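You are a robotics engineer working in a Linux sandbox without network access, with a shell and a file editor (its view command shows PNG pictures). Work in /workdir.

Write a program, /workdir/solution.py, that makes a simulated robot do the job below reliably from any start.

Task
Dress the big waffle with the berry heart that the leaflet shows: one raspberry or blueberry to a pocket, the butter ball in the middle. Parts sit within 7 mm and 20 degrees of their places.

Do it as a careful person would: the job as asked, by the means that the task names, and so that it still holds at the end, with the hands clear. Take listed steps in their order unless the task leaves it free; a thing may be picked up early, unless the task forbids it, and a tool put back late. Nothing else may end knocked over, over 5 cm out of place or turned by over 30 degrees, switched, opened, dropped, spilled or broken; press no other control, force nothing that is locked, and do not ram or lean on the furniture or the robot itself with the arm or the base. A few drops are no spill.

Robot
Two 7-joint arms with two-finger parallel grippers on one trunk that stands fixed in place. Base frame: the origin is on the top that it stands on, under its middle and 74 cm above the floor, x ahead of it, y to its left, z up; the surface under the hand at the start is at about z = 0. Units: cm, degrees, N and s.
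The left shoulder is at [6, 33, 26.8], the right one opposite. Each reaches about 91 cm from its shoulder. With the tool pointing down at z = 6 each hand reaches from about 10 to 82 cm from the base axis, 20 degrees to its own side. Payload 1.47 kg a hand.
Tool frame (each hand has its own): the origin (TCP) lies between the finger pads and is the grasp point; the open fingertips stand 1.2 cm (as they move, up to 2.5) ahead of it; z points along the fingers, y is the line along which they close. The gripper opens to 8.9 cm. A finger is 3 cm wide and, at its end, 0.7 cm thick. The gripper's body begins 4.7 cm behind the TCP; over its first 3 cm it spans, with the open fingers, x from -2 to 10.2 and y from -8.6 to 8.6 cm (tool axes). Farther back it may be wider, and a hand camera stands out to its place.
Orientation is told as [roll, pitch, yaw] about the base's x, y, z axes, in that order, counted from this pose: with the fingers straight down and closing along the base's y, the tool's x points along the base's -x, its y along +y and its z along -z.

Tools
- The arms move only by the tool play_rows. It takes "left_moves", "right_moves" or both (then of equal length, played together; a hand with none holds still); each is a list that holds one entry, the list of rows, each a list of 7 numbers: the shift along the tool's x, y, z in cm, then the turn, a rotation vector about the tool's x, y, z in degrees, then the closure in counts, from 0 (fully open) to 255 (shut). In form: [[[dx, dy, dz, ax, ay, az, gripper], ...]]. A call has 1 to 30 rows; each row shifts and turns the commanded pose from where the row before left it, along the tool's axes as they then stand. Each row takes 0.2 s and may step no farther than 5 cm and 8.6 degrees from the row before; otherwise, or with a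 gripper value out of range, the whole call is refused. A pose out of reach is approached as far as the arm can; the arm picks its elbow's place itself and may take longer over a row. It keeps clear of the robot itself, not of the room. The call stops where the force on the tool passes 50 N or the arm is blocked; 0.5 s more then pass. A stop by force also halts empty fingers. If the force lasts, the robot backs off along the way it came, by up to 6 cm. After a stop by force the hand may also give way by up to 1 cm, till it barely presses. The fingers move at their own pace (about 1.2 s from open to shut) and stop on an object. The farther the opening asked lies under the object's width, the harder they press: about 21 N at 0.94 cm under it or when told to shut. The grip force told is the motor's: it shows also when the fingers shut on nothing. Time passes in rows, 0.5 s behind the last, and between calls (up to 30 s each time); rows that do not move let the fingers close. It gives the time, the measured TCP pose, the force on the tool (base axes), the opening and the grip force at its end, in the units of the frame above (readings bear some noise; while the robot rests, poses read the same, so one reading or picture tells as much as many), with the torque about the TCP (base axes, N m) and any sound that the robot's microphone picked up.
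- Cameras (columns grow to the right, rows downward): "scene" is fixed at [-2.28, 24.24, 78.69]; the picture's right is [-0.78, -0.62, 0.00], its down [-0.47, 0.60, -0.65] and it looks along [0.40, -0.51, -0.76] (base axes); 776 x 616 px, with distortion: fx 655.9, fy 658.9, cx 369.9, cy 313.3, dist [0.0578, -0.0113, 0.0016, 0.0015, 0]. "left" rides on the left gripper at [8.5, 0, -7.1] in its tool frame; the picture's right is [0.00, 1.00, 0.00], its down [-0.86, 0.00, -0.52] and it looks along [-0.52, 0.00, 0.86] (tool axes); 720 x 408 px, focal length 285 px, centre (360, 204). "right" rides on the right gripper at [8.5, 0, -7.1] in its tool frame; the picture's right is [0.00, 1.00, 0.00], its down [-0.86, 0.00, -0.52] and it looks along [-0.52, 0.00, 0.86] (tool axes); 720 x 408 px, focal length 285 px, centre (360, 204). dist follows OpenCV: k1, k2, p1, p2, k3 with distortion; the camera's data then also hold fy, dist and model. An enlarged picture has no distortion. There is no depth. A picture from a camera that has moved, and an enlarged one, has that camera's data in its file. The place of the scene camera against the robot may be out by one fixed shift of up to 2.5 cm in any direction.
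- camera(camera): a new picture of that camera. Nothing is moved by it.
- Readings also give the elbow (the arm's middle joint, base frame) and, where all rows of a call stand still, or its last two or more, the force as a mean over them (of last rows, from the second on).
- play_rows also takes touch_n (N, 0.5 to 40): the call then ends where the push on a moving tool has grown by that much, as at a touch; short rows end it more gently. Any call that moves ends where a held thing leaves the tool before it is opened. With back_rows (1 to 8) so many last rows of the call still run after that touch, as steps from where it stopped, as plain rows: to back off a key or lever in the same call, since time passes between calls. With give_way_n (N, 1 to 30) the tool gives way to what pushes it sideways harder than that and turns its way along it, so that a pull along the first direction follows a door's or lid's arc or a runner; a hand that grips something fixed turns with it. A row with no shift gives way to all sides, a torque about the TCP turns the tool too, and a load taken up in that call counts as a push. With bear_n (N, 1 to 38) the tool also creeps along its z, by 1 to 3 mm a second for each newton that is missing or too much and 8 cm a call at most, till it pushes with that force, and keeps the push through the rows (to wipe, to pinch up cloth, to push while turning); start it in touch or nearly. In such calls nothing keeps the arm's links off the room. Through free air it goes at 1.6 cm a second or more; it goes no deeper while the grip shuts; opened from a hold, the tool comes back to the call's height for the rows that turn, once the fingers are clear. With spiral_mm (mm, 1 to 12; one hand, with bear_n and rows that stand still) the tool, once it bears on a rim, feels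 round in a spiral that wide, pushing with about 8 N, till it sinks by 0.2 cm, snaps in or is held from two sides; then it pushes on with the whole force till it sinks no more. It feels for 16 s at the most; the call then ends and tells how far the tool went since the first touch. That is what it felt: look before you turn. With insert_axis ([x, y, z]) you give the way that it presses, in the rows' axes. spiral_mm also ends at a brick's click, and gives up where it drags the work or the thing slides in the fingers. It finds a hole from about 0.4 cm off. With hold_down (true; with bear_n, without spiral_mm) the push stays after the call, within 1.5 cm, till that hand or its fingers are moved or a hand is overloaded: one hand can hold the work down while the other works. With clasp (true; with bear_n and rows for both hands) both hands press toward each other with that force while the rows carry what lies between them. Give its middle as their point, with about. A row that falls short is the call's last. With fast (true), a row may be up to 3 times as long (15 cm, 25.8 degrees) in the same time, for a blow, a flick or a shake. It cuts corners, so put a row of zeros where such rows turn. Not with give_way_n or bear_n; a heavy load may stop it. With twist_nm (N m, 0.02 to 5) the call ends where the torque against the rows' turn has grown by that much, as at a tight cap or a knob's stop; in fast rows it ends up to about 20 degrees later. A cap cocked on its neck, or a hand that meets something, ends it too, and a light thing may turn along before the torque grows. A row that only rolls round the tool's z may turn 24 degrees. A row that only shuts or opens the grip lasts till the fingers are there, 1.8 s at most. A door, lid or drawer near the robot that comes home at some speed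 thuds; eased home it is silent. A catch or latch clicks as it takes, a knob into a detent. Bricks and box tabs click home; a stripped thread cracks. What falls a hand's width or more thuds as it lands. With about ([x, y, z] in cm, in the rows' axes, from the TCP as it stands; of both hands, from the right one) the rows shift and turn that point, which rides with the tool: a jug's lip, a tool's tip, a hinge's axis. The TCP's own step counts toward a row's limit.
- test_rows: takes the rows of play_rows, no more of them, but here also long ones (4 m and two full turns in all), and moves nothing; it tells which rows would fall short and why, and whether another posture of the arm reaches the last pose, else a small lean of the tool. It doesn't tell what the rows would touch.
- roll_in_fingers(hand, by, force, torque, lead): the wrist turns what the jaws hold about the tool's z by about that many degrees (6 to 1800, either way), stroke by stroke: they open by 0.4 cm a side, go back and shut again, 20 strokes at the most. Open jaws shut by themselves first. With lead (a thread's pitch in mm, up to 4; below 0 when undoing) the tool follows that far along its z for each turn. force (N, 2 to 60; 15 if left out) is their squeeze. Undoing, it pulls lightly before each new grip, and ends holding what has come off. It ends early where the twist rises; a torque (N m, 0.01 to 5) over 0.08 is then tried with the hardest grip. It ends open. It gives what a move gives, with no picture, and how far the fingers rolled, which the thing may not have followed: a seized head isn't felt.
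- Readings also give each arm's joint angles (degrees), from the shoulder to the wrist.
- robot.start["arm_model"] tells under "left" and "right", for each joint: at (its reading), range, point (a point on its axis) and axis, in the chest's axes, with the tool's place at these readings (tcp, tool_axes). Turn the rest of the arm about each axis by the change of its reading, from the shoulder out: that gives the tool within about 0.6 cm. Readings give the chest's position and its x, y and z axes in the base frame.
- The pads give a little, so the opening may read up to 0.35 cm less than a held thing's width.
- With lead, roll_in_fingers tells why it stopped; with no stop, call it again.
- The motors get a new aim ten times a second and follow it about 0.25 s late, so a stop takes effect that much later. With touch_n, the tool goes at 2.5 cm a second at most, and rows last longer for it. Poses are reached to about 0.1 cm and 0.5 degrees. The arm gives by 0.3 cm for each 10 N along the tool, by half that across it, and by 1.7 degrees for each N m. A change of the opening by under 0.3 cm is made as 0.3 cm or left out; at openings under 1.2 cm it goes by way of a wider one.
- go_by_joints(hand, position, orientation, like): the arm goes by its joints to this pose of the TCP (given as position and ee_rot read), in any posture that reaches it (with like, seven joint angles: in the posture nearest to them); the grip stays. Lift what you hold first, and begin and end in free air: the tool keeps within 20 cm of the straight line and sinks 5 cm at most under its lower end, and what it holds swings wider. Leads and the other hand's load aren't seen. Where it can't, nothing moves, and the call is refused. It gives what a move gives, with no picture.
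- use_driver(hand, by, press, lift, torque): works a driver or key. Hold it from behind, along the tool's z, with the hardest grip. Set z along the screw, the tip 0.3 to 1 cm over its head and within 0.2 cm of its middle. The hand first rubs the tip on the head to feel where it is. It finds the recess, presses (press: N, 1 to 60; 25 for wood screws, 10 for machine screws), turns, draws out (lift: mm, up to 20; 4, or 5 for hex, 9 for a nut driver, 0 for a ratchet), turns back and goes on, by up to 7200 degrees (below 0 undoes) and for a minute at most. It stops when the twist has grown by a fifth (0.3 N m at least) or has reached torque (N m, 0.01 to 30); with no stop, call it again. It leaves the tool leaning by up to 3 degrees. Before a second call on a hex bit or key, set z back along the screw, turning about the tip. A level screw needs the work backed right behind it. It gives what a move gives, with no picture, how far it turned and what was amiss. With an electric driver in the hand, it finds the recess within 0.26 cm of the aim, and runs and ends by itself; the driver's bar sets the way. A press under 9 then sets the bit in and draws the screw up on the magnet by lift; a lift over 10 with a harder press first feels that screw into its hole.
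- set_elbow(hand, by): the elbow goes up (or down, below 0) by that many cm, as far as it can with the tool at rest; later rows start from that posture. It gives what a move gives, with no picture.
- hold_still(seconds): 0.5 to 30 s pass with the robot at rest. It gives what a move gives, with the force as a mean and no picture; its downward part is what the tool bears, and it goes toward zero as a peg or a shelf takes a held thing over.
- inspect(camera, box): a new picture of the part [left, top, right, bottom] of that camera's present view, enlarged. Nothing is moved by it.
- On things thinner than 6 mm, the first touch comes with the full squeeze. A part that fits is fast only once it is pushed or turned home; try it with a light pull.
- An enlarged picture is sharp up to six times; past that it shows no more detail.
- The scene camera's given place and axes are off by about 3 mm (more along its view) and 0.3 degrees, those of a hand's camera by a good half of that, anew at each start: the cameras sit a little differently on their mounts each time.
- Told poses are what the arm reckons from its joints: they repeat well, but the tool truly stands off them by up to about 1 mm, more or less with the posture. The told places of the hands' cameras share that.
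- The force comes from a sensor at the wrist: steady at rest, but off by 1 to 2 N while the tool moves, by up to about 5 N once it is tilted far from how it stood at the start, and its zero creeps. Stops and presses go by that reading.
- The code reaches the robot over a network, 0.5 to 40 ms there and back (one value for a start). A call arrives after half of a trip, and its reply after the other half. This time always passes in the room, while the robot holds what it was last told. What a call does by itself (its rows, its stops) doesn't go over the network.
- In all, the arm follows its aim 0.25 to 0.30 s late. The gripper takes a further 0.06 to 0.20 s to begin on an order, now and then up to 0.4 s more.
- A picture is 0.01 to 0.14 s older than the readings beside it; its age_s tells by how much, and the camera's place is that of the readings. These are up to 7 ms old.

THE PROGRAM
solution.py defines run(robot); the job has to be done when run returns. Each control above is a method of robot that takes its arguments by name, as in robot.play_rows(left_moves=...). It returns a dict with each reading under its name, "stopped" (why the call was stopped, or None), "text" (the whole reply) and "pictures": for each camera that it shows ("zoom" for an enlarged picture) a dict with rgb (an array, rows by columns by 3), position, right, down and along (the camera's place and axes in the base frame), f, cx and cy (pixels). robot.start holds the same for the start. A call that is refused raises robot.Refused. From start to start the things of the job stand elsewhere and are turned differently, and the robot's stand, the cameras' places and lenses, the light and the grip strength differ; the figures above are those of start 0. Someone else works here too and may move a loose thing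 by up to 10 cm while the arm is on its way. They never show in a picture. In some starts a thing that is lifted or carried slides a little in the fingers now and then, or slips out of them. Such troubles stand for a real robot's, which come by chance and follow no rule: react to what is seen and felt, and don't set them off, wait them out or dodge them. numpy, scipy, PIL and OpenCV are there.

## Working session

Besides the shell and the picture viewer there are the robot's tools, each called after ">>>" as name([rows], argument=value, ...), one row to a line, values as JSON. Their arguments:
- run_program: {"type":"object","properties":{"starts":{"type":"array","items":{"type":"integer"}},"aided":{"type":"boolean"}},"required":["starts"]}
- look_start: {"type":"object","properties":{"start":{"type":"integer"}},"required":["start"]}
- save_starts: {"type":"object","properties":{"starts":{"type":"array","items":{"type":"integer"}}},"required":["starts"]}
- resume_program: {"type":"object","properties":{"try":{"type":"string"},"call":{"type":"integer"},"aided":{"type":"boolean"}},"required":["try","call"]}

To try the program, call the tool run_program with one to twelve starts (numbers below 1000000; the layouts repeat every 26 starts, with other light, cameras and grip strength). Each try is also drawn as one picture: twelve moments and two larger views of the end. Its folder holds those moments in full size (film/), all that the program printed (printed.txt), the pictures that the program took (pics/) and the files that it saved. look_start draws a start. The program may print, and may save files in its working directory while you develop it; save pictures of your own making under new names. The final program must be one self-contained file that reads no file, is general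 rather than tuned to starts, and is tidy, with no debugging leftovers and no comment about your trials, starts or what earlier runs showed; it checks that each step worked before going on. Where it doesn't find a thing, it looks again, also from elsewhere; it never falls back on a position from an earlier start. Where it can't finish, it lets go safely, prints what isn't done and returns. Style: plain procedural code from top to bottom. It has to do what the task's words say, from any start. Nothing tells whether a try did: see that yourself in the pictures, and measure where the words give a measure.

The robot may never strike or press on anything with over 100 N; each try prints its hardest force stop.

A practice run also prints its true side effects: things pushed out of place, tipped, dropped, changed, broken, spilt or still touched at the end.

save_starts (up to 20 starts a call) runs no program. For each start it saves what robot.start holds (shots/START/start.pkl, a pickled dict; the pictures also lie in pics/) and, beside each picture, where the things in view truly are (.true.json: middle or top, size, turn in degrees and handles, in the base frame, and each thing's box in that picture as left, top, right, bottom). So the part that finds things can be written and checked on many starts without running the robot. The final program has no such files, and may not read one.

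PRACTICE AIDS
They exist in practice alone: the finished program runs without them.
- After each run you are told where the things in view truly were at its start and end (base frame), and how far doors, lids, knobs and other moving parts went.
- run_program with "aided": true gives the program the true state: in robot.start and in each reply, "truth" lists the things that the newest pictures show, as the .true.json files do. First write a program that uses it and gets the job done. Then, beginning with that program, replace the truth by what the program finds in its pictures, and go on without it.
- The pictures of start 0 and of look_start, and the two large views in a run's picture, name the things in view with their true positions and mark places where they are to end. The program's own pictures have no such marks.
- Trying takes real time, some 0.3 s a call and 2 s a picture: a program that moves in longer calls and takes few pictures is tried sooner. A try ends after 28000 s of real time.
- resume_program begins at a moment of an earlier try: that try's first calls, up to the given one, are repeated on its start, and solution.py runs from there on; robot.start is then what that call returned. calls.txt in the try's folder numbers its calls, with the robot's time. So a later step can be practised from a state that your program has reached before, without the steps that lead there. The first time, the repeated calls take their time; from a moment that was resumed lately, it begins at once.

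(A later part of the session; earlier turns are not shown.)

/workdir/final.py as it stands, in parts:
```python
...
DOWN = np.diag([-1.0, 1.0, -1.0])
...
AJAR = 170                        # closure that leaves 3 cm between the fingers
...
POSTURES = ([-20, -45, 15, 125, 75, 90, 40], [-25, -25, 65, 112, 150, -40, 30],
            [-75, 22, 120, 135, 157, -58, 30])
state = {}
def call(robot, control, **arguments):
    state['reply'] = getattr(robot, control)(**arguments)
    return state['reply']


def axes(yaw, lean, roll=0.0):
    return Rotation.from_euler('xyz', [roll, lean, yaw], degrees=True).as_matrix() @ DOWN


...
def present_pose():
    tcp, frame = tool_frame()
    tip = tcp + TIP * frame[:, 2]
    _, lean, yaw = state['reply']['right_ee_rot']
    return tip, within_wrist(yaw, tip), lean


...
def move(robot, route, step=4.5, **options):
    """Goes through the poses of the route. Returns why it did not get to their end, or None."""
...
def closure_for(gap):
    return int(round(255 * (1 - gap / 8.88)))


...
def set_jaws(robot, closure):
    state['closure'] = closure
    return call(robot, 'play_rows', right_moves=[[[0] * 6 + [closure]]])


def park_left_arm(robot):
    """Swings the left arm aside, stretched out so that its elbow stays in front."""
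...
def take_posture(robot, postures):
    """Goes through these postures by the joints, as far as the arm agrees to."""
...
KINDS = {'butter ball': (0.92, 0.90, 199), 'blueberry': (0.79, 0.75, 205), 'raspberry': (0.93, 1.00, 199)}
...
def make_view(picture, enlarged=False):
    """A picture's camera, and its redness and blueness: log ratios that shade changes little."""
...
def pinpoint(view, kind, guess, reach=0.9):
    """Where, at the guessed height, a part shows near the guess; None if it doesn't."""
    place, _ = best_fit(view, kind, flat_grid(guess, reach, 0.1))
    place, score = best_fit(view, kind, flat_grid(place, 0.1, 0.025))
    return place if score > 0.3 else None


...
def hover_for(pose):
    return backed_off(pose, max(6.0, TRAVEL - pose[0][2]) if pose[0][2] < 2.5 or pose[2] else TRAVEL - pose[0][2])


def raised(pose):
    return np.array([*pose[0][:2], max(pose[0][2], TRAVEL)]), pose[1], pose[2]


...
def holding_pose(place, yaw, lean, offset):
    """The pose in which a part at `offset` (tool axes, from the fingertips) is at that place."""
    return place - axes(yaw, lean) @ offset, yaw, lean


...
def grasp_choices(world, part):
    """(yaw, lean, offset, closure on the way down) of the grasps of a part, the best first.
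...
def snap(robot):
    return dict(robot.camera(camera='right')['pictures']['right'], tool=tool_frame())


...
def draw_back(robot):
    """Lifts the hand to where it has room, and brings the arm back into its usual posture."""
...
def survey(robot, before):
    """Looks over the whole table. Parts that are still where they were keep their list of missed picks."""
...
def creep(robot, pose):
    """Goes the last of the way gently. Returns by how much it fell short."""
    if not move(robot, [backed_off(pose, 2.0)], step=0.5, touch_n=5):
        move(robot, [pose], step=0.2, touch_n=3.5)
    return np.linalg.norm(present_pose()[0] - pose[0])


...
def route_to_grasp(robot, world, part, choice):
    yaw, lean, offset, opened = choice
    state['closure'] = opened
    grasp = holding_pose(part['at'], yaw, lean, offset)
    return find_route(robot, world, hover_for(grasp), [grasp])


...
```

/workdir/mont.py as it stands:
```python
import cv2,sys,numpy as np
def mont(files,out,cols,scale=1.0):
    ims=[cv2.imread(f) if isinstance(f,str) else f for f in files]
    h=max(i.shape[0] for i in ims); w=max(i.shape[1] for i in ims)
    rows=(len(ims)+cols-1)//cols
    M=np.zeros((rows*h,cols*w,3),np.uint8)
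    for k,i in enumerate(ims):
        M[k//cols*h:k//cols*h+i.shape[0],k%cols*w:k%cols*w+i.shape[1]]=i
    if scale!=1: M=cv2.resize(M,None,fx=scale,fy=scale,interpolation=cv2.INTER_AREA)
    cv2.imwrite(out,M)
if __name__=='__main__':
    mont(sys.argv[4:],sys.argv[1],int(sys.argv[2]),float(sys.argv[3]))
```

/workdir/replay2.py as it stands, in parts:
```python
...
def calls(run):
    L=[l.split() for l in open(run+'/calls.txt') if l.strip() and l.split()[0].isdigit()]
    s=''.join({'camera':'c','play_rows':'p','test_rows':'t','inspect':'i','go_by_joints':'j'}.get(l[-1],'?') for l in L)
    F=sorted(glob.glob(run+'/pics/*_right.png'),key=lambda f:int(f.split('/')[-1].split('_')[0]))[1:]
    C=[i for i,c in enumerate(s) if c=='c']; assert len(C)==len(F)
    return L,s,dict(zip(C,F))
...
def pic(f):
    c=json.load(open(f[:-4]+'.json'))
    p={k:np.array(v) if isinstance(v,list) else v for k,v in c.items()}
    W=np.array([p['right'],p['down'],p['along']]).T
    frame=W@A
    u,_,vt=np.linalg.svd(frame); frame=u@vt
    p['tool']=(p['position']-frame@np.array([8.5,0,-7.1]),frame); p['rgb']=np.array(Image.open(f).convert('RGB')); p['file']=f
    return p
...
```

View /workdir/runs/073_start358/film.png

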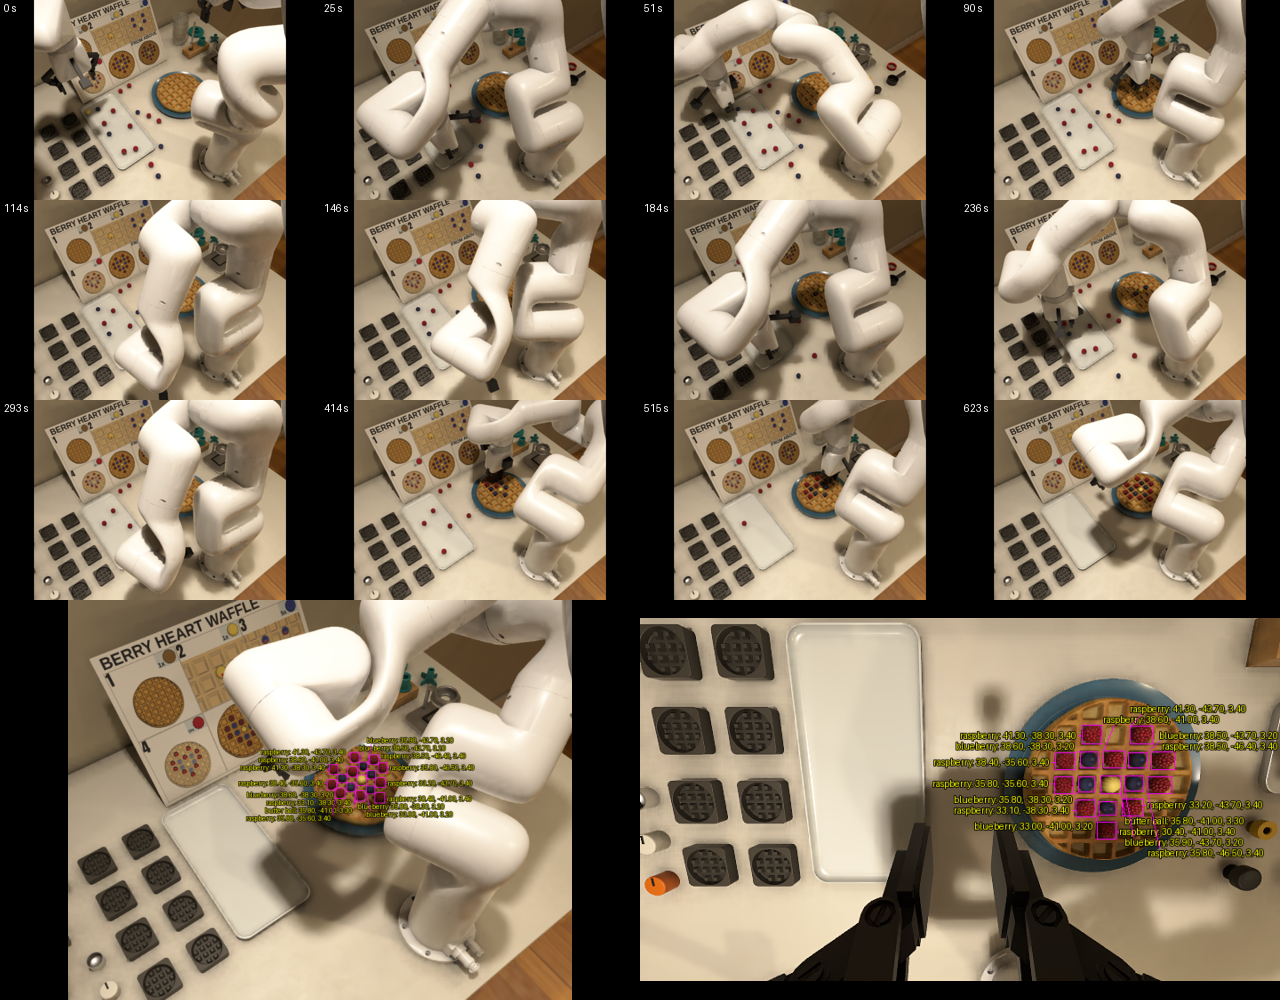

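```bash
cd /workdir; python3 - <<'E'
from replay2 import *
import cv2
from mont import mont
L,s,f=calls('runs/073_start358')
print(' '.join('%s:%s%s'%(L[i][0],s[i],L[i][1]) for i in range(68,134)))
ims=[]
idx=[i for i in f if 70<i<120]+[i for i in f if 250<i<300 and s[i-3:i] in ('ttp','tpp')]
for i in idx:
    p=pic(f[i]); tcp,fr=p['tool']
    print(L[i][0],f[i][-14:],tcp,Rotation.from_matrix(fr@DOWN).as_euler('xyz',degrees=True))
    if np.linalg.norm(tcp[:2]-[14,-13.8])<4:
        im=cv2.imread(f[i])[100:300,240:480]; im=(255*(im/255.)**0.7).astype(np.uint8)
        im=cv2.resize(im,None,fx=2,fy=2,interpolation=cv2.INTER_CUBIC); cv2.putText(im,'call '+L[i][0],(8,30),0,1,(0,0,255),2); ims.append(im)
for i in f:
    p=pic(f[i]) if i>134 and s[i-3:i] in ('ttp','tpp') else None
    if p and np.linalg.norm(p['tool'][0][:2]-[14,-13.8])<3:
        print('later',L[i],Rotation.from_matrix(p['tool'][1]@DOWN).as_euler('xyz',degrees=True),s[i:i+22])
        im=cv2.imread(f[i])[100:300,240:480]; im=(255*(im/255.)**0.7).astype(np.uint8)
        im=cv2.resize(im,None,fx=2,fy=2,interpolation=cv2.INTER_CUBIC); cv2.putText(im,'call '+L[i][0],(8,30),0,1,(0,0,255),2); ims.append(im)
mont(ims,'v/m1.png',3,0.9)
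E
```

```text
69:p98.2 70:c98.2 71:t98.4 72:t98.5 73:p101.8 74:c101.8 75:t101.8 76:p104.5 77:p107.5 78:p108.6 79:p110.1 80:p110.8 81:p112.0 82:p112.9 83:p113.8 84:p114.6 85:p115.7 86:p116.6 87:p118.2 88:p118.9 89:p120.1 90:p121.8 91:t121.8 92:p123.5 93:c123.6 94:t123.6 95:p126.3 96:p129.2 97:p130.4 98:p132.1 99:p132.8 100:p133.7 101:p134.9 102:p135.9 103:p137.2 104:p138.3 105:p139.2 106:p140.2 107:p141.4 108:p142.6 109:p144.3 110:t144.3 111:p146.2 112:c146.2 113:t146.3 114:p149.0 115:p151.9 116:p153.1 117:p154.7 118:p155.5 119:p156.6 120:p157.7 121:p158.7 122:p159.9 123:p161.1 124:p162.0 125:p162.9 126:p164.3 127:p165.4 128:p167.2 129:p168.1 130:p169.1 131:p170.0 132:p171.3 133:j172.9 134:j174.4
74 /090_right.png [ 13.78 -13.89  10.03] [ -0.14   0.02 -29.68]
93 /112_right.png [ 13.81 -13.86  10.02] [  0.07  -0.1  -44.79]
112 /134_right.png [ 13.82 -13.86  10.07] [  0.02   0.02 -14.88]
274 /310_right.png [ 30.41 -26.35  10.19] [  0.27  -0.42 -14.78]
295 /332_right.png [ 26.02 -12.97  10.19] [ -0.17   0.06 -29.81]
later ['221', '285.2', 's', 'camera'] [ 0.33 -0.01 75.55] ctpppppptpcipppppctttt
```

View /workdir/v/m1.png

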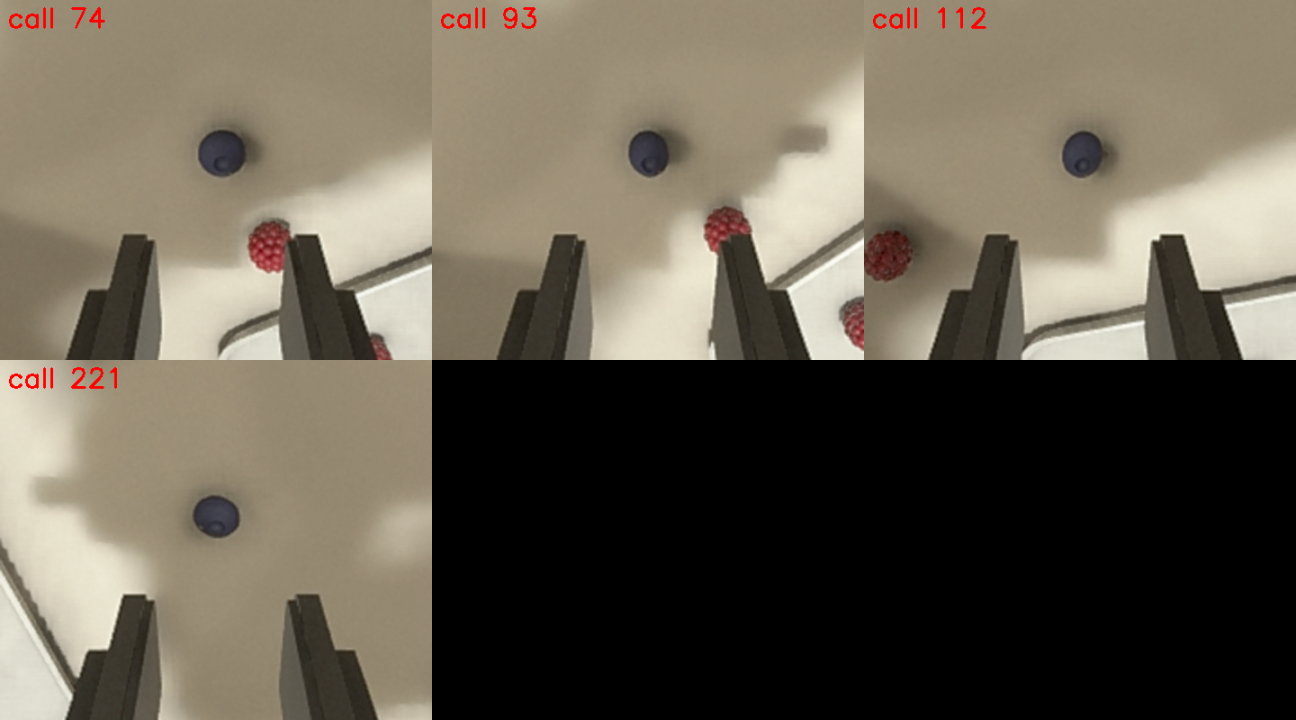

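```bash
cd /workdir; cat > solution.py <<'E'
def run(robot):
    r = robot.start
    print(r['clock'], r['right_opening'], r['right_grip_force'], r['right_position'], r['right_force'], r['stopped'])
    print([l for l in r['text'].split('\n') if not l.startswith(('left', 'right', 'chest', 'clock'))])
    for k in range(3):
        r = robot.hold_still(seconds=0.5)
        print(r['clock'], r['right_opening'], r['right_grip_force'])
E
python3 - <<'E'
from replay2 import *
import collections
C=collections.Counter(); C2=collections.Counter(); C3=collections.Counter()
for r in sorted(glob.glob('runs/070*')+glob.glob('runs/073*')+glob.glob('runs/068*')+glob.glob('runs/052*')):
    L,s,f=calls(r); t=[float(l[1]) for l in L]
    for m in re.finditer('(?<=ct)p{6}(?=t)',s):
        i=m.start()
        C[round(t[i+2]-t[i+1],1)]+=1; C2[round(t[i+3]-t[i+2],1)]+=1; C3[round(t[i+4]-t[i+3],1)]+=1
for c in (C,C2,C3): print(sorted(c.items()))
E
cat gripexp.py | head -70
```

```text
[(0.9, 192), (1.0, 118), (1.1, 200), (1.2, 322), (1.3, 6), (1.4, 10), (1.6, 1)]
[(0.9, 386), (1.0, 440), (1.1, 1), (1.2, 2), (1.4, 6), (1.5, 14)]
[(0.7, 397), (0.8, 452)]

def run(robot):
    state.update(reply=robot.start, closure=AJAR)
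    out=open('log.txt','w')
    def P(*a): print(*a,file=out,flush=True)
    T={tuple(t['centre']):t for t in robot.start['truth']}
    park_left_arm(robot); turn_wrist_outward(robot)
    move(robot,[HUB])
    T.update({tuple(t['centre']):t for t in robot.camera(camera='scene')['truth']})
    tray=[t for t in robot.start['truth'] if t['name']=='fruit dish']
    T=[t for t in T.values() if t['name'] in KINDS]
    rng=np.random.default_rng(int(abs(T[0]['yaw'])))
    n={k:int(rng.integers(6)) for k in KINDS}
    for t in T:
        c=np.array(t['centre']); k=t['name']
        if not 17<polar(c)[0]<50 or c[0]>47 or c[0]<10 or k not in COND: continue
        if min(np.linalg.norm(c-u['centre']) for u in T if u is not t)<3.8: continue
        g,bite,mode=COND[k][n[k]%len(COND[k])]
        set_jaws(robot,AJAR)
        Y=90
        pose=(c-[0,0,bite],Y,0)
        move(robot,[raised(present_pose()),raised(pose)])
        now=[u for u in robot.camera(camera='right')['truth'] if u['name']==k and np.linalg.norm(c-u['centre'])<0.3]
        if not now or creep(robot,pose)>0.3: continue
        n[k]+=1
        L=[]
        for i in range(16):
            yaw=Y+(i%8-4)*4
            d=axes(yaw,0)@[rng.uniform(-.3,.3),(-1)**i*rng.uniform(0,.2),0]
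            state['closure']=AJAR
            move(robot,[(c-[0,0,bite]+d,yaw,0)],step=1)
            if mode=='rest':
                r=set_jaws(robot,g); a=r['right_opening'],r['right_grip_force']
                r=call(robot,'play_rows',right_moves=[[[0]*6+[g]]*6])
            elif mode=='lift':
                r=set_jaws(robot,g); a=r['right_opening'],r['right_grip_force']
                r=call(robot,'play_rows',right_moves=[[[0,0,-.3,0,0,0,g]]+[[0]*6+[g]]*5+[[0,0,.27,0,0,0,g]]])
            elif mode=='quick':
                r=call(robot,'play_rows',right_moves=[[[0,0,-.015,0,0,0,g]]*2+[[0,0,-.05,0,0,0,g]]*4]); a=r['right_opening'],r['right_grip_force']
                r=call(robot,'play_rows',right_moves=[[[0]*6+[g]]*6+[[0,0,.1,0,0,0,g]]])
            L.append('%.2f/%.1f'%a+('/%.1f'%r['right_grip_force'] if abs(r['right_opening']-a[0])<.1 else '/%.1f@%.2f'%(r['right_grip_force'],r['right_opening']))+('S' if r['stopped'] else ''))
            set_jaws(robot,AJAR)
            if i>1 and a[1]<.4 and r['right_grip_force']<.4: break
        P(k[:4],g,bite,mode,'tray' if c[2]>1.1 else 'table',' '.join(L))
    move(robot,[raised(present_pose())])
```

>>> resume_program(try="073_start358", call=79)

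```text
start 358: the program ran to its end; ended at 113 s after 3 calls; force stops 0; side effects: heart blueberry broken; picture: runs/074_start358/film.png
truly, at the start (base frame, cm): raspberry middle [41.5, -9.2, 1.4], turned -71.0 degrees; raspberry middle [34.7, -24.6, 1.0], turned 164.0 degrees; raspberry middle [51.3, -22.1, 1.0], turned -43.0 degrees; blueberry middle [21.9, -20.8, 0.8], turned 25.0 degrees; raspberry middle [27.6, -9.2, 1.4], turned 97.0 degrees; blueberry middle [36.7, -8.5, 1.2], turned -8.0 degrees; raspberry middle [30.6, -26.4, 1.0], turned -178.0 degrees; raspberry middle [51.6, -26.6, 1.0], turned 3.0 degrees; blueberry middle [48.6, -10.4, 1.2], turned -15.0 degrees; butter ball middle [49.6, -6.6, 1.3], turned -24.0 degrees; blueberry middle [14.0, -13.8, 0.8], turned 25.0 degrees; raspberry middle [18.4, -14.1, 1.0], turned 177.0 degrees; raspberry middle [34.9, -16.3, 1.4], turned -12.0 degrees; blueberry middle [38.6, -22.1, 0.8], turned 11.0 degrees; raspberry middle [26.1, -13.0, 1.4], turned -172.0 degrees; raspberry middle [44.4, -14.7, 1.4], turned 152.0 degrees
truly, at the end (base frame, cm): raspberry middle [41.5, -9.2, 1.4], turned -71.0 degrees; raspberry middle [34.7, -24.6, 1.0], turned 164.0 degrees; raspberry middle [51.3, -22.1, 1.0], turned -43.0 degrees; raspberry middle [27.6, -9.2, 1.4], turned 97.0 degrees; blueberry middle [36.7, -8.5, 1.2], turned -8.0 degrees; raspberry middle [51.6, -26.6, 1.0], turned 3.0 degrees; blueberry middle [48.6, -10.4, 1.2], turned -15.0 degrees; butter ball middle [35.8, -41.0, 3.3], turned -22.0 degrees; blueberry middle [14.0, -13.9, 0.8], turned 25.0 degrees; raspberry middle [34.9, -16.3, 1.4], turned -12.0 degrees; blueberry middle [38.6, -22.1, 0.8], turned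 11.0 degrees; raspberry middle [44.4, -14.7, 1.4], turned 152.0 degrees; mini mould middle [24.8, 0.4, 0.7], turned -90.0 degrees; fruit dish middle [37.8, -12.1, 0.6], turned -90.0 degrees; mini mould middle [33.3, 0.4, 0.7], turned -90.0 degrees; mini mould middle [24.8, 8.8, 0.7], turned -90.0 degrees
110.1 1.73 0.7 [13.99, -13.9, 2.95] [0.1, 0.2, 0.3] None
[]
111.1 1.63 0.1
112.1 1.63 0.1
113.1 1.63 0.0
```

```bash
cd /workdir; cp bak2/final_v2.py solution.py; ls -lt grip*.py | cat; cat grip1.py | head -50; echo ......; cat grip2.py | head -60; ls -d runs/0[01]* | tr '\n' ' ' | sed 's/runs\///g'
```

```text
-rw-r--r-- 1 agent agent 2518 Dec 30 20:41 grip2.py
-rw-r--r-- 1 agent agent 2009 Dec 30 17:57 grip1.py
-rw-r--r-- 1 agent agent 2483 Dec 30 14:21 gripexp.py

def run(robot):
    state.update(reply=robot.start, closure=AJAR)
    out=open('log.txt','w')
    def P(*a): print(*a,file=out,flush=True)
    T={tuple(t['centre']):t for t in robot.start['truth']}
    park_left_arm(robot); turn_wrist_outward(robot)
    move(robot,[HUB])
    pics=pictures_from(robot,LOOKOUTS[:3]); state['mount']=np.zeros(6); state['white']=table_white(pics)
    views=[make_view(p) for p in pics]
    w=find_waffle(views)
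    world={'waffle':w,'tray':find_tray(views),'leaflet':w+[19.3,13,-w[2]],'clutter':np.zeros((0,3)),
           'parts':[{'kind':t['name'],'at':np.array(t['centre']),'axis':UP,'yaw':t['yaw']} for t in T.values() if t['name'] in KINDS]}
    n={k:int(abs(w[0]*1000))%7 for k in KINDS}
    for part in world['parts']:
        k=part['kind']
        if k not in COND or not 15<polar(part['at'])[0]<53: continue
        seq,bite=COND[k][n[k]%len(COND[k])]
        for yaw,lean,off in [c for c in grasp_choices(world,part) if c[1]==0][:4]:
            off=np.array([off[0],0,-bite]); pose=holding_pose(part['at'],yaw,lean,off); route=find_route(robot,world,hover_for(pose),[pose])
            if route: break
        else: continue
        state['closure']=AJAR; move(robot,route)
        now=[u for u in robot.camera(camera='right')['truth'] if u['name']==k and np.linalg.norm(part['at']-u['centre'])<0.3]
        if not now or creep(robot,pose)>0.3:
            move(robot,[hover_for(pose)]); continue
        n[k]+=1; L=[]
        def note(r): L.append('%.2f/%.1f'%(r['right_opening'],r['right_grip_force'])+('S' if r['stopped'] else ''))
        for g in seq: note(set_jaws(robot,g))
        L.append('|')
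        note(call(robot,'play_rows',right_moves=[[[0,0,-.3,0,0,0,g]]*2+[[0]*6+[g]]*5]))
        note(call(robot,'play_rows',right_moves=[[[0]*6+[g]]*25+[[0,0,.25,0,0,0,g]]*2]))
        set_jaws(robot,AJAR); move(robot,[hover_for(pose)])
        P(k[:4],seq,bite,off[0],'tray' if part['at'][2]>1.1 else 'tabl',' '.join(L))
    move(robot,[raised(present_pose())])
......

def run(robot):
    import time
    state.update(reply=robot.start, closure=AJAR)
    out=open('log.txt','w')
    def P(*a): print(*a,file=out,flush=True)
    T={tuple(t['centre']):t for t in robot.start['truth']}
    park_left_arm(robot); turn_wrist_outward(robot)
    move(robot,[HUB])
    pics=pictures_from(robot,LOOKOUTS[:3]); state['mount']=np.zeros(6); state['white']=table_white(pics)
    views=[make_view(p) for p in pics]
    w=find_waffle(views)
    world={'waffle':w,'tray':find_tray(views),'leaflet':w+[19.3,13,-w[2]],'clutter':np.zeros((0,3)),
           'parts':[{'kind':t['name'],'at':np.array(t['centre']),'axis':UP,'yaw':t['yaw']} for t in T.values() if t['name'] in KINDS]}
    n={k:int(abs(w[0]*1000))%7 for k in KINDS}
    def R(r): return '%.2f/%.1f'%(r['right_opening'],r['right_grip_force'])+('S' if r['stopped'] else '')
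    def play(rows,**o):
        t=state['reply']['clock']; r=call(robot,'play_rows',right_moves=[rows],**o); state['closure']=rows[-1][6]; return '%s(%.1f)'%(R(r),r['clock']-t)
    S=lambda c:[0]*6+[c]
    def M(c,i=0,d=0.1): return [0,0,-d*(-1)**i,0,0,0,c]
    rng=np.random.default_rng(1)
    for part in world['parts']:
        k=part['kind']
        if k not in COND or not 15<polar(part['at'])[0]<53: continue
        cond=COND[k][n[k]%len(COND[k])]
        for yaw,lean,off in [c for c in grasp_choices(world,part) if c[1]==0][:4]:
            pose=holding_pose(part['at'],yaw,lean,off); route=find_route(robot,world,hover_for(pose),[pose])
            if route: break
        else: continue
        state['closure']=AJAR; move(robot,route)
        now=[u for u in robot.camera(camera='right')['truth'] if u['name']==k and np.linalg.norm(part['at']-u['centre'])<0.3]
        if not now or creep(robot,pose)>0.3:
            move(robot,[hover_for(pose)]); continue
        n[k]+=1; L=[]
        for i in range(REPEAT):
            if i: move(robot,[(pose[0]+axes(yaw,0)@[rng.uniform(-.15,.15),(-1)**i*rng.uniform(0,.12),0],yaw+(i%2)*14-7*(i%3),0)],step=1)
            got=eval(cond,dict(keep=globals().get("keep"),play=play,S=S,M=M,time=time,robot=robot,move=move,pose=pose,creep=creep,backed_off=backed_off))
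            last=play([S(state['closure'])]*6)
            L.append(' '.join(g for g in got if g)+'>'+last[:-5])
            gone=state['reply']['right_grip_force']<.4
            set_jaws(robot,AJAR)
            if gone: break
        move(robot,[hover_for(pose)])
        P(k[:4],COND[k].index(cond),'|'.join(L))
    move(robot,[raised(present_pose())])
002_start1 004_start0 005_start0 006_start0 007_start0 008_start0 009_start0 010_start0 011_start11 012_start11 013_start0 014_start37 014_start43 015_start27 015_start32 015_start34 015_start36 015_start40 015_start44 015_start46 015_start51 016_start0 017_start0 018_start115 018_start120 019_start120 
```

```bash
cd /workdir; for d in $(grep -l "REPEAT" runs/*/solution.py | xargs -n1 dirname | awk -F_ '!s[$1]++'); do echo "=== $d"; sed -n '/^COND/,/^def run/p' $d/solution.py | grep -v "^def run\|^$" | cut -c1-330 | head -9; cut -c1-150 $d/log.txt | head -5; done 2>&1 | head -90
```

```text
=== runs/035_start115
COND={'raspberry':["[play([S(200)])[:4],play([S(206)])]"],'blueberry':["[play([S(204)])[:4],play([S(210)])]"],'butter ball':["[play([S(197)])[:4],play([S(203)])]"]}
rasp 0 1.89 1.72/3.3(1.2)>1.72/3.2|1.89 1.68/0.0S(1.3)>1.68/0.1
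rasp 0 1.89 1.76/2.9(1.3)>1.76/3.4|1.91 1.72/2.4(1.4)>1.72/2.6|1.89 1.72/2.6(1.3)>1.72/3.3|1.89 1.68/2.2(1.3)>1.68/1.9|1.89 2.04/1.2S(1.5)>1.76/0.1
rasp 0 1.95 1.72/1.2(1.3)>1.72/1.3|1.91 1.72/3.0(1.4)>1.72/3.1|1.89 1.76/2.9(1.3)>1.76/3.0|1.91 1.76/3.2(1.4)>1.76/3.4|1.91 1.72/2.3(1.3)>1.72/2.3|1.9
blue 0 1.76 1.60/2.0(1.3)>1.60/2.3|1.76 1.55/1.6(1.4)>1.55/1.8|1.72 1.72/0.0(0.8)>1.72/0.1
rasp 0 1.91 1.72/2.0(1.3)>1.72/1.6|1.91 1.72/2.6(1.4)>1.72/1.5|1.89 2.04/0.7S(1.4)>1.68/0.1
=== runs/036_start115
COND={'raspberry':["[play([S(197)])[:4],play([S(203)])]","[play([S(198)])[:4],play([M(210,0),M(202,1)])]"]}
rasp 0 1.95 1.95/0.1(0.8)>1.95/0.1
rasp 1 1.95 1.72/2.3(0.9)>1.72/2.9|1.99 1.72/2.6(0.9)>1.72/2.1|1.95 1.72/2.7(0.9)>1.72/2.5|1.99 1.95/0.1(1.6)>1.95/0.0
rasp 0 2.04 1.81/0.6(1.3)>1.81/1.1|1.95 1.95/0.1(0.8)>1.95/0.0
rasp 1 1.95 1.72/3.0(1.0)>1.72/2.8|1.95 1.72/2.6(1.0)>1.72/3.2|1.95 1.72/3.5(1.0)>1.72/2.8|1.99 1.72/2.6(1.0)>1.72/2.6|1.99 1.72/2.6(1.0)>1.72/2.5|1.9
rasp 0 1.95 1.95/0.1(0.8)>1.95/0.1
=== runs/037_start0
COND={'raspberry':[L(199,209,203)],'blueberry':[L(205,214,209)],'butter ball':[L(199,208,203)]}
rasp 0 1.95 1.72/2.3>1.72/2.0|2.01 1.68/1.7>1.72/1.7|2.01 1.75/2.6>1.75/3.1|1.91 1.72/2.2>1.72/1.9|1.91 1.75/2.3>1.75/2.6|1.91 1.75/1.7>1.75/1.6|1.91 
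rasp 0 2.01 1.58/0.1>1.55/0.1
rasp 0 1.95 1.72/2.7>1.72/1.9|2.01 1.75/2.9>1.75/2.7|1.91 1.72/2.3>1.75/1.7|1.91 1.75/2.2>1.75/2.7|1.91 1.72/1.7>1.72/1.7|2.01 1.72/2.2>1.72/1.9|1.91 
blue 0 1.72 1.58/2.9>1.58/2.8|1.75 1.58/2.4>1.58/1.8|1.75 1.58/2.6>1.58/2.2|1.75 1.55/1.6>1.55/2.1|1.75 1.58/3.2>1.58/2.5|1.75 1.58/3.6>1.58/3.8|1.75 
blue 0 1.75 1.65/2.9>1.65/1.8|1.68 1.58/3.7>1.58/3.4|1.75 1.55/1.8>1.55/1.9|1.75 1.58/3.1>1.58/2.7|1.75 1.58/1.8>1.58/2.6|1.75 1.58/2.4>1.58/2.1|1.82 
```

```bash
cd /workdir; ls -d runs/03[3-9]* | tr '\n' ' '; echo; grep -h "^L *=\|^def L\|^def keep\|^keep\|^REPEAT" -A1 runs/036_start115/solution.py runs/037_start0/solution.py | cut -c1-260; python3 - <<'E'
import glob,re,collections
for pre in ('035','036','037','038'):
    st=collections.defaultdict(list); bad=collections.defaultdict(list)
    for f in glob.glob('runs/%s*/log.txt'%pre):
        if 'REPEAT' not in open(f.replace('log.txt','solution.py')).read(): continue
        for l in open(f):
            k,c,rest=l.strip().split(' ',2)
            for g in rest.split('|'):
                F=float(re.findall(r'/(-?[\d.]+)',g)[-1])
                (st if F>0.45 else bad)[k,c].append(F if F>0.45 else g)
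    for key in sorted(set(st)|set(bad)):
        print(pre,key,'ok',len(st[key]),'F',min(st[key],default=0),max(st[key],default=0),'bad',len(bad[key]),bad[key][:7])
E
```

```text
runs/033_start1 runs/034_start115 runs/035_start115 runs/036_start115 runs/037_start0 runs/037_start115 runs/037_start120 runs/037_start2 runs/038_start11 runs/039_start115 runs/039_start120 runs/039_start27 runs/039_start34 runs/039_start40 runs/039_start43 
REPEAT=8
COND={'raspberry':["[play([S(197)])[:4],play([S(203)])]","[play([S(198)])[:4],play([M(210,0),M(202,1)])]"]}
--
REPEAT=8
def L(p,s,h): return "[play([S(%d)])[:4],play([M(%d,0),M(%d,1)])[:-5],keep()]"%(p,s,h)
def keep(): state['closure']=closure_for(state['reply']['right_opening'])
COND={'raspberry':[L(199,209,203)],'blueberry':[L(205,214,209)],'butter ball':[L(199,208,203)]}
035 ('blue', '0') ok 20 F 1.8 3.2 bad 1 ['1.72 1.72/0.0(0.8)>1.72/0.1']
035 ('butt', '0') ok 4 F 1.1 1.8 bad 1 ['1.99 1.99/0.1(0.8)>1.99/0.0']
035 ('rasp', '0') ok 20 F 1.3 3.5 bad 7 ['1.89 1.68/0.0S(1.3)>1.68/0.1', '1.89 2.04/1.2S(1.5)>1.76/0.1', '1.89 2.04/0.7S(1.4)>1.68/0.1', '1.89 2.56/0.6S(1.6)>1.72/0.0', '1.91 1.72/0.0S(1.6)>1.72/0.1', '1.89 2.35/1.1S(1.5)>1.72/0.0', '1.89 1.95/1.0S(1.4)>1.76/0.0']
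036 ('rasp', '0') ok 3 F 0.6 1.5 bad 4 ['1.95 1.95/0.1(0.8)>1.95/0.1', '1.95 1.95/0.1(0.8)>1.95/0.0', '1.95 1.95/0.1(0.8)>1.95/0.1', '1.95 1.95/0.0(0.8)>1.95/0.0']
036 ('rasp', '1') ok 18 F 2.1 3.5 bad 3 ['1.99 1.95/0.1(1.6)>1.95/0.0', '1.95 1.68/2.6(1.0)>1.95/0.2', '1.95 1.68/2.5(1.0)>1.95/0.1']
037 ('blue', '0') ok 124 F 1.4 4.0 bad 1 ['1.76 1.64/0.1>1.64/0.0']
037 ('butt', '0') ok 17 F 1.4 3.4 bad 1 ['1.96 1.77/0.0>1.84/0.1']
037 ('rasp', '0') ok 264 F 0.7 3.8 bad 2 ['1.96 1.88/0.1>1.88/0.1', '2.01 1.58/0.1>1.55/0.1']
```

```bash
cd /workdir; cat > mkv.sh <<'E'
#!/bin/bash
cat > solution.py <<EOF
def run(robot):
    r = robot.start
    out = [(r['clock'], r['right_opening'], r['right_grip_force'])]
    r = robot.play_rows(right_moves=[[[0, 0, -0.1, 0, 0, 0, $1], [0, 0, 0.1, 0, 0, 0, $2]]])
    out.append((r['clock'], r['right_opening'], r['right_grip_force'], r['stopped']))
    for k in range(2):
        r = robot.hold_still(seconds=0.5)
        out.append((r['clock'], r['right_opening'], r['right_grip_force']))
    print($1, $2, out)
EOF
E
chmod +x mkv.sh; ./mkv.sh 214 207
```

```text
(no output)
```

>>> resume_program(try="073_start358", call=78)

```text
start 358: the program ran to its end; ended at 112 s after 3 calls; force stops 0; side effects: heart blueberry is still touched; picture: runs/075_start358/film.png
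truly, at the start (base frame, cm): raspberry middle [41.5, -9.2, 1.4], turned -71.0 degrees; raspberry middle [34.7, -24.6, 1.0], turned 164.0 degrees; raspberry middle [51.3, -22.1, 1.0], turned -43.0 degrees; blueberry middle [21.9, -20.8, 0.8], turned 25.0 degrees; raspberry middle [27.6, -9.2, 1.4], turned 97.0 degrees; blueberry middle [36.7, -8.5, 1.2], turned -8.0 degrees; raspberry middle [30.6, -26.4, 1.0], turned -178.0 degrees; raspberry middle [51.6, -26.6, 1.0], turned 3.0 degrees; blueberry middle [48.6, -10.4, 1.2], turned -15.0 degrees; butter ball middle [49.6, -6.6, 1.3], turned -24.0 degrees; blueberry middle [14.0, -13.8, 0.8], turned 25.0 degrees; raspberry middle [18.4, -14.1, 1.0], turned 177.0 degrees; raspberry middle [34.9, -16.3, 1.4], turned -12.0 degrees; blueberry middle [38.6, -22.1, 0.8], turned 11.0 degrees; raspberry middle [26.1, -13.0, 1.4], turned -172.0 degrees; raspberry middle [44.4, -14.7, 1.4], turned 152.0 degrees
truly, at the end (base frame, cm): raspberry middle [41.5, -9.2, 1.4], turned -71.0 degrees; raspberry middle [34.7, -24.6, 1.0], turned 164.0 degrees; raspberry middle [51.3, -22.1, 1.0], turned -43.0 degrees; raspberry middle [27.6, -9.2, 1.4], turned 97.0 degrees; blueberry middle [36.7, -8.5, 1.2], turned -8.0 degrees; raspberry middle [51.6, -26.6, 1.0], turned 3.0 degrees; blueberry middle [48.6, -10.4, 1.2], turned -15.0 degrees; butter ball middle [35.8, -41.0, 3.3], turned -22.0 degrees; blueberry middle [14.0, -13.9, 0.8], turned 25.0 degrees; raspberry middle [34.9, -16.3, 1.4], turned -12.0 degrees; blueberry middle [38.6, -22.1, 0.8], turned 11.0 degrees; raspberry middle [44.4, -14.7, 1.4], turned 152.0 degrees; mini mould middle [24.8, 0.4, 0.7], turned -90.0 degrees; fruit dish middle [37.8, -12.1,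 0.6], turned -90.0 degrees; mini mould middle [33.3, 0.4, 0.7], turned -90.0 degrees; mini mould middle [24.8, 8.8, 0.7], turned -90.0 degrees
214 207 [(108.6, 1.73, 0.0), (109.5, 1.6, 3.1, None), (110.5, 1.6, 3.3), (111.6, 1.6, 3.4)]
```

```bash
cd /workdir; ./mkv.sh 214 209
```

```text
(no output)
```

>>> resume_program(try="073_start358", call=78)

```text
start 358: the program ran to its end; ended at 112 s after 3 calls; force stops 0; side effects: heart blueberry is still touched; picture: runs/076_start358/film.png
truly, at the start (base frame, cm): raspberry middle [41.5, -9.2, 1.4], turned -71.0 degrees; raspberry middle [34.7, -24.6, 1.0], turned 164.0 degrees; raspberry middle [51.3, -22.1, 1.0], turned -43.0 degrees; blueberry middle [21.9, -20.8, 0.8], turned 25.0 degrees; raspberry middle [27.6, -9.2, 1.4], turned 97.0 degrees; blueberry middle [36.7, -8.5, 1.2], turned -8.0 degrees; raspberry middle [30.6, -26.4, 1.0], turned -178.0 degrees; raspberry middle [51.6, -26.6, 1.0], turned 3.0 degrees; blueberry middle [48.6, -10.4, 1.2], turned -15.0 degrees; butter ball middle [49.6, -6.6, 1.3], turned -24.0 degrees; blueberry middle [14.0, -13.8, 0.8], turned 25.0 degrees; raspberry middle [18.4, -14.1, 1.0], turned 177.0 degrees; raspberry middle [34.9, -16.3, 1.4], turned -12.0 degrees; blueberry middle [38.6, -22.1, 0.8], turned 11.0 degrees; raspberry middle [26.1, -13.0, 1.4], turned -172.0 degrees; raspberry middle [44.4, -14.7, 1.4], turned 152.0 degrees
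truly, at the end (base frame, cm): raspberry middle [41.5, -9.2, 1.4], turned -71.0 degrees; raspberry middle [51.3, -22.1, 1.0], turned -43.0 degrees; raspberry middle [27.6, -9.2, 1.4], turned 97.0 degrees; blueberry middle [36.7, -8.5, 1.2], turned -8.0 degrees; raspberry middle [51.6, -26.6, 1.0], turned 3.0 degrees; blueberry middle [48.6, -10.4, 1.2], turned -15.0 degrees; blueberry middle [14.0, -13.9, 0.8], turned 25.0 degrees; raspberry middle [34.9, -16.3, 1.4], turned -12.0 degrees; blueberry middle [38.6, -22.1, 0.8], turned 11.0 degrees; raspberry middle [44.4, -14.7, 1.4], turned 152.0 degrees; mini mould middle [24.8, 0.4, 0.7], turned -90.0 degrees; fruit dish middle [37.8, -12.1, 0.6], turned -90.0 degrees; mini mould middle [33.3, 0.4, 0.7], turned -90.0 degrees; mini mould middle [24.8, 8.8, 0.7], turned -90.0 degrees; mini mould middle [33.3, 8.8, 0.7], turned -90.0 degrees; heat knob middle [22.3, 15.6, 0.9], turned -90.0 degrees
214 209 [(108.6, 1.73, 0.0), (109.5, 1.6, 3.1, None), (110.5, 1.6, 3.3), (111.6, 1.6, 3.4)]
```

```bash
cd /workdir; cat > grip3.py <<'E'

def run(robot):
    state.update(reply=robot.start, closure=AJAR, mount=np.zeros(6))
    out = open('log.txt', 'w')
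    park_left_arm(robot); take_posture(robot, POSTURES)
    world = survey(robot, None)
    n = {k: int(abs(world['waffle'][0] * 1000)) % 7 for k in KINDS}
    rng = np.random.default_rng(1)
    def play(rows):
        t = state['reply']['clock']; r = call(robot, 'play_rows', right_moves=[rows]); state['closure'] = rows[-1][6]
        return '%.2f %.1f %.1f' % (r['right_opening'], r['right_grip_force'], r['clock'] - t)
    S = lambda c: [0] * 6 + [int(c)]
    def M(*cs): return [[0, 0, -0.1 * (-1) ** i, 0, 0, 0, int(c)] for i, c in enumerate(cs)]
    for part in world['parts']:
        k = part['kind']
        cond = COND[k][n[k] % len(COND[k])]
        for choice in [c for c in grasp_choices(world, part) if c[1] == 0][:4]:
            route = route_to_grasp(robot, world, part, choice)
            if route: break
        else: continue
        yaw, lean, off, opened = choice
        if move(robot, route): draw_back(robot); continue
        place = pinpoint(make_view(snap(robot)), k, part['at'])
        if place is None: continue
        pose = holding_pose(place, yaw, 0, off)
        if creep(robot, pose) > 0.3:
            move(robot, [hover_for(pose)]); continue
        n[k] += 1; empty = 0
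        for i in range(REPEAT):
            if i: move(robot, [(pose[0] + axes(yaw, 0) @ [rng.uniform(-.15, .15), (-1) ** i * rng.uniform(0, .1), 0], yaw + (i % 2) * 14 - 7 * (i % 3), 0)], step=1)
            s = set_jaws(robot, cond[0])['right_opening']
            rows = eval(cond[1], dict(S=S, M=M, c=cond[0], a=closure_for(s), s=s, closure_for=closure_for))
            got = play(rows)
            last = play([S(closure_for(state['reply']['right_opening']))] * 3)
            print(k[:4], COND[k].index(cond), i, '%.2f' % s, rows[0][6], got, last, file=out, flush=True)
            empty = empty + 1 if state['reply']['right_grip_force'] < .4 and s - state['reply']['right_opening'] > 0.06 else 0
            set_jaws(robot, opened)
            if empty: break
        move(robot, [hover_for(pose)])
    move(robot, [raised(present_pose())])
E
cat > cond.py <<'E'
REPEAT = 12
COND = {'raspberry': [(199, 'M(c+9,c+9,c+9,c+4)'), (200, '[S(closure_for(s-0.175))]'), (199, '[S(closure_for(s-0.175))]'), (199, 'M(c+9,c+9,c+4,c+4)'), (200, '[S(closure_for(s-0.175))]')],
        'blueberry': [(205, '[S(closure_for(s-0.175))]'), (204, '[S(closure_for(s-0.175))]'), (205, 'M(c+9,c+9,c+4,c+4)')],
        'butter ball': [(199, '[S(closure_for(s-0.175))]'), (198, '[S(closure_for(s-0.175))]')]}
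E
cat final.py cond.py grip3.py > solution.py; python3 -m py_compile solution.py
cat > gstat.py <<'E'
import glob,sys,collections,numpy as np
G=collections.defaultdict(list)
for f in sorted(glob.glob('runs/%s*/log.txt'%sys.argv[1])):
    for l in open(f):
        w=l.split(); G[w[0],w[1]].append([float(x) for x in w[2:]])
for key in sorted(G):
    A=np.array(G[key]); i,s,a,o1,f1,t1,o2,f2,t2=A.T
    ok=f2>=0.4; left=~ok&(s-o2<=0.06); bad=~ok&~left
    print(key,'n',len(A),'ok',ok.sum(),'F',np.percentile(f2[ok],[0,10,50,90,100]).round(1) if ok.any() else '','left out',left.sum(),'lost',bad.sum())
    for r in A[bad][:4]: print('      ',' '.join('%g'%x for x in r))
E
```

```text
(no output)
```

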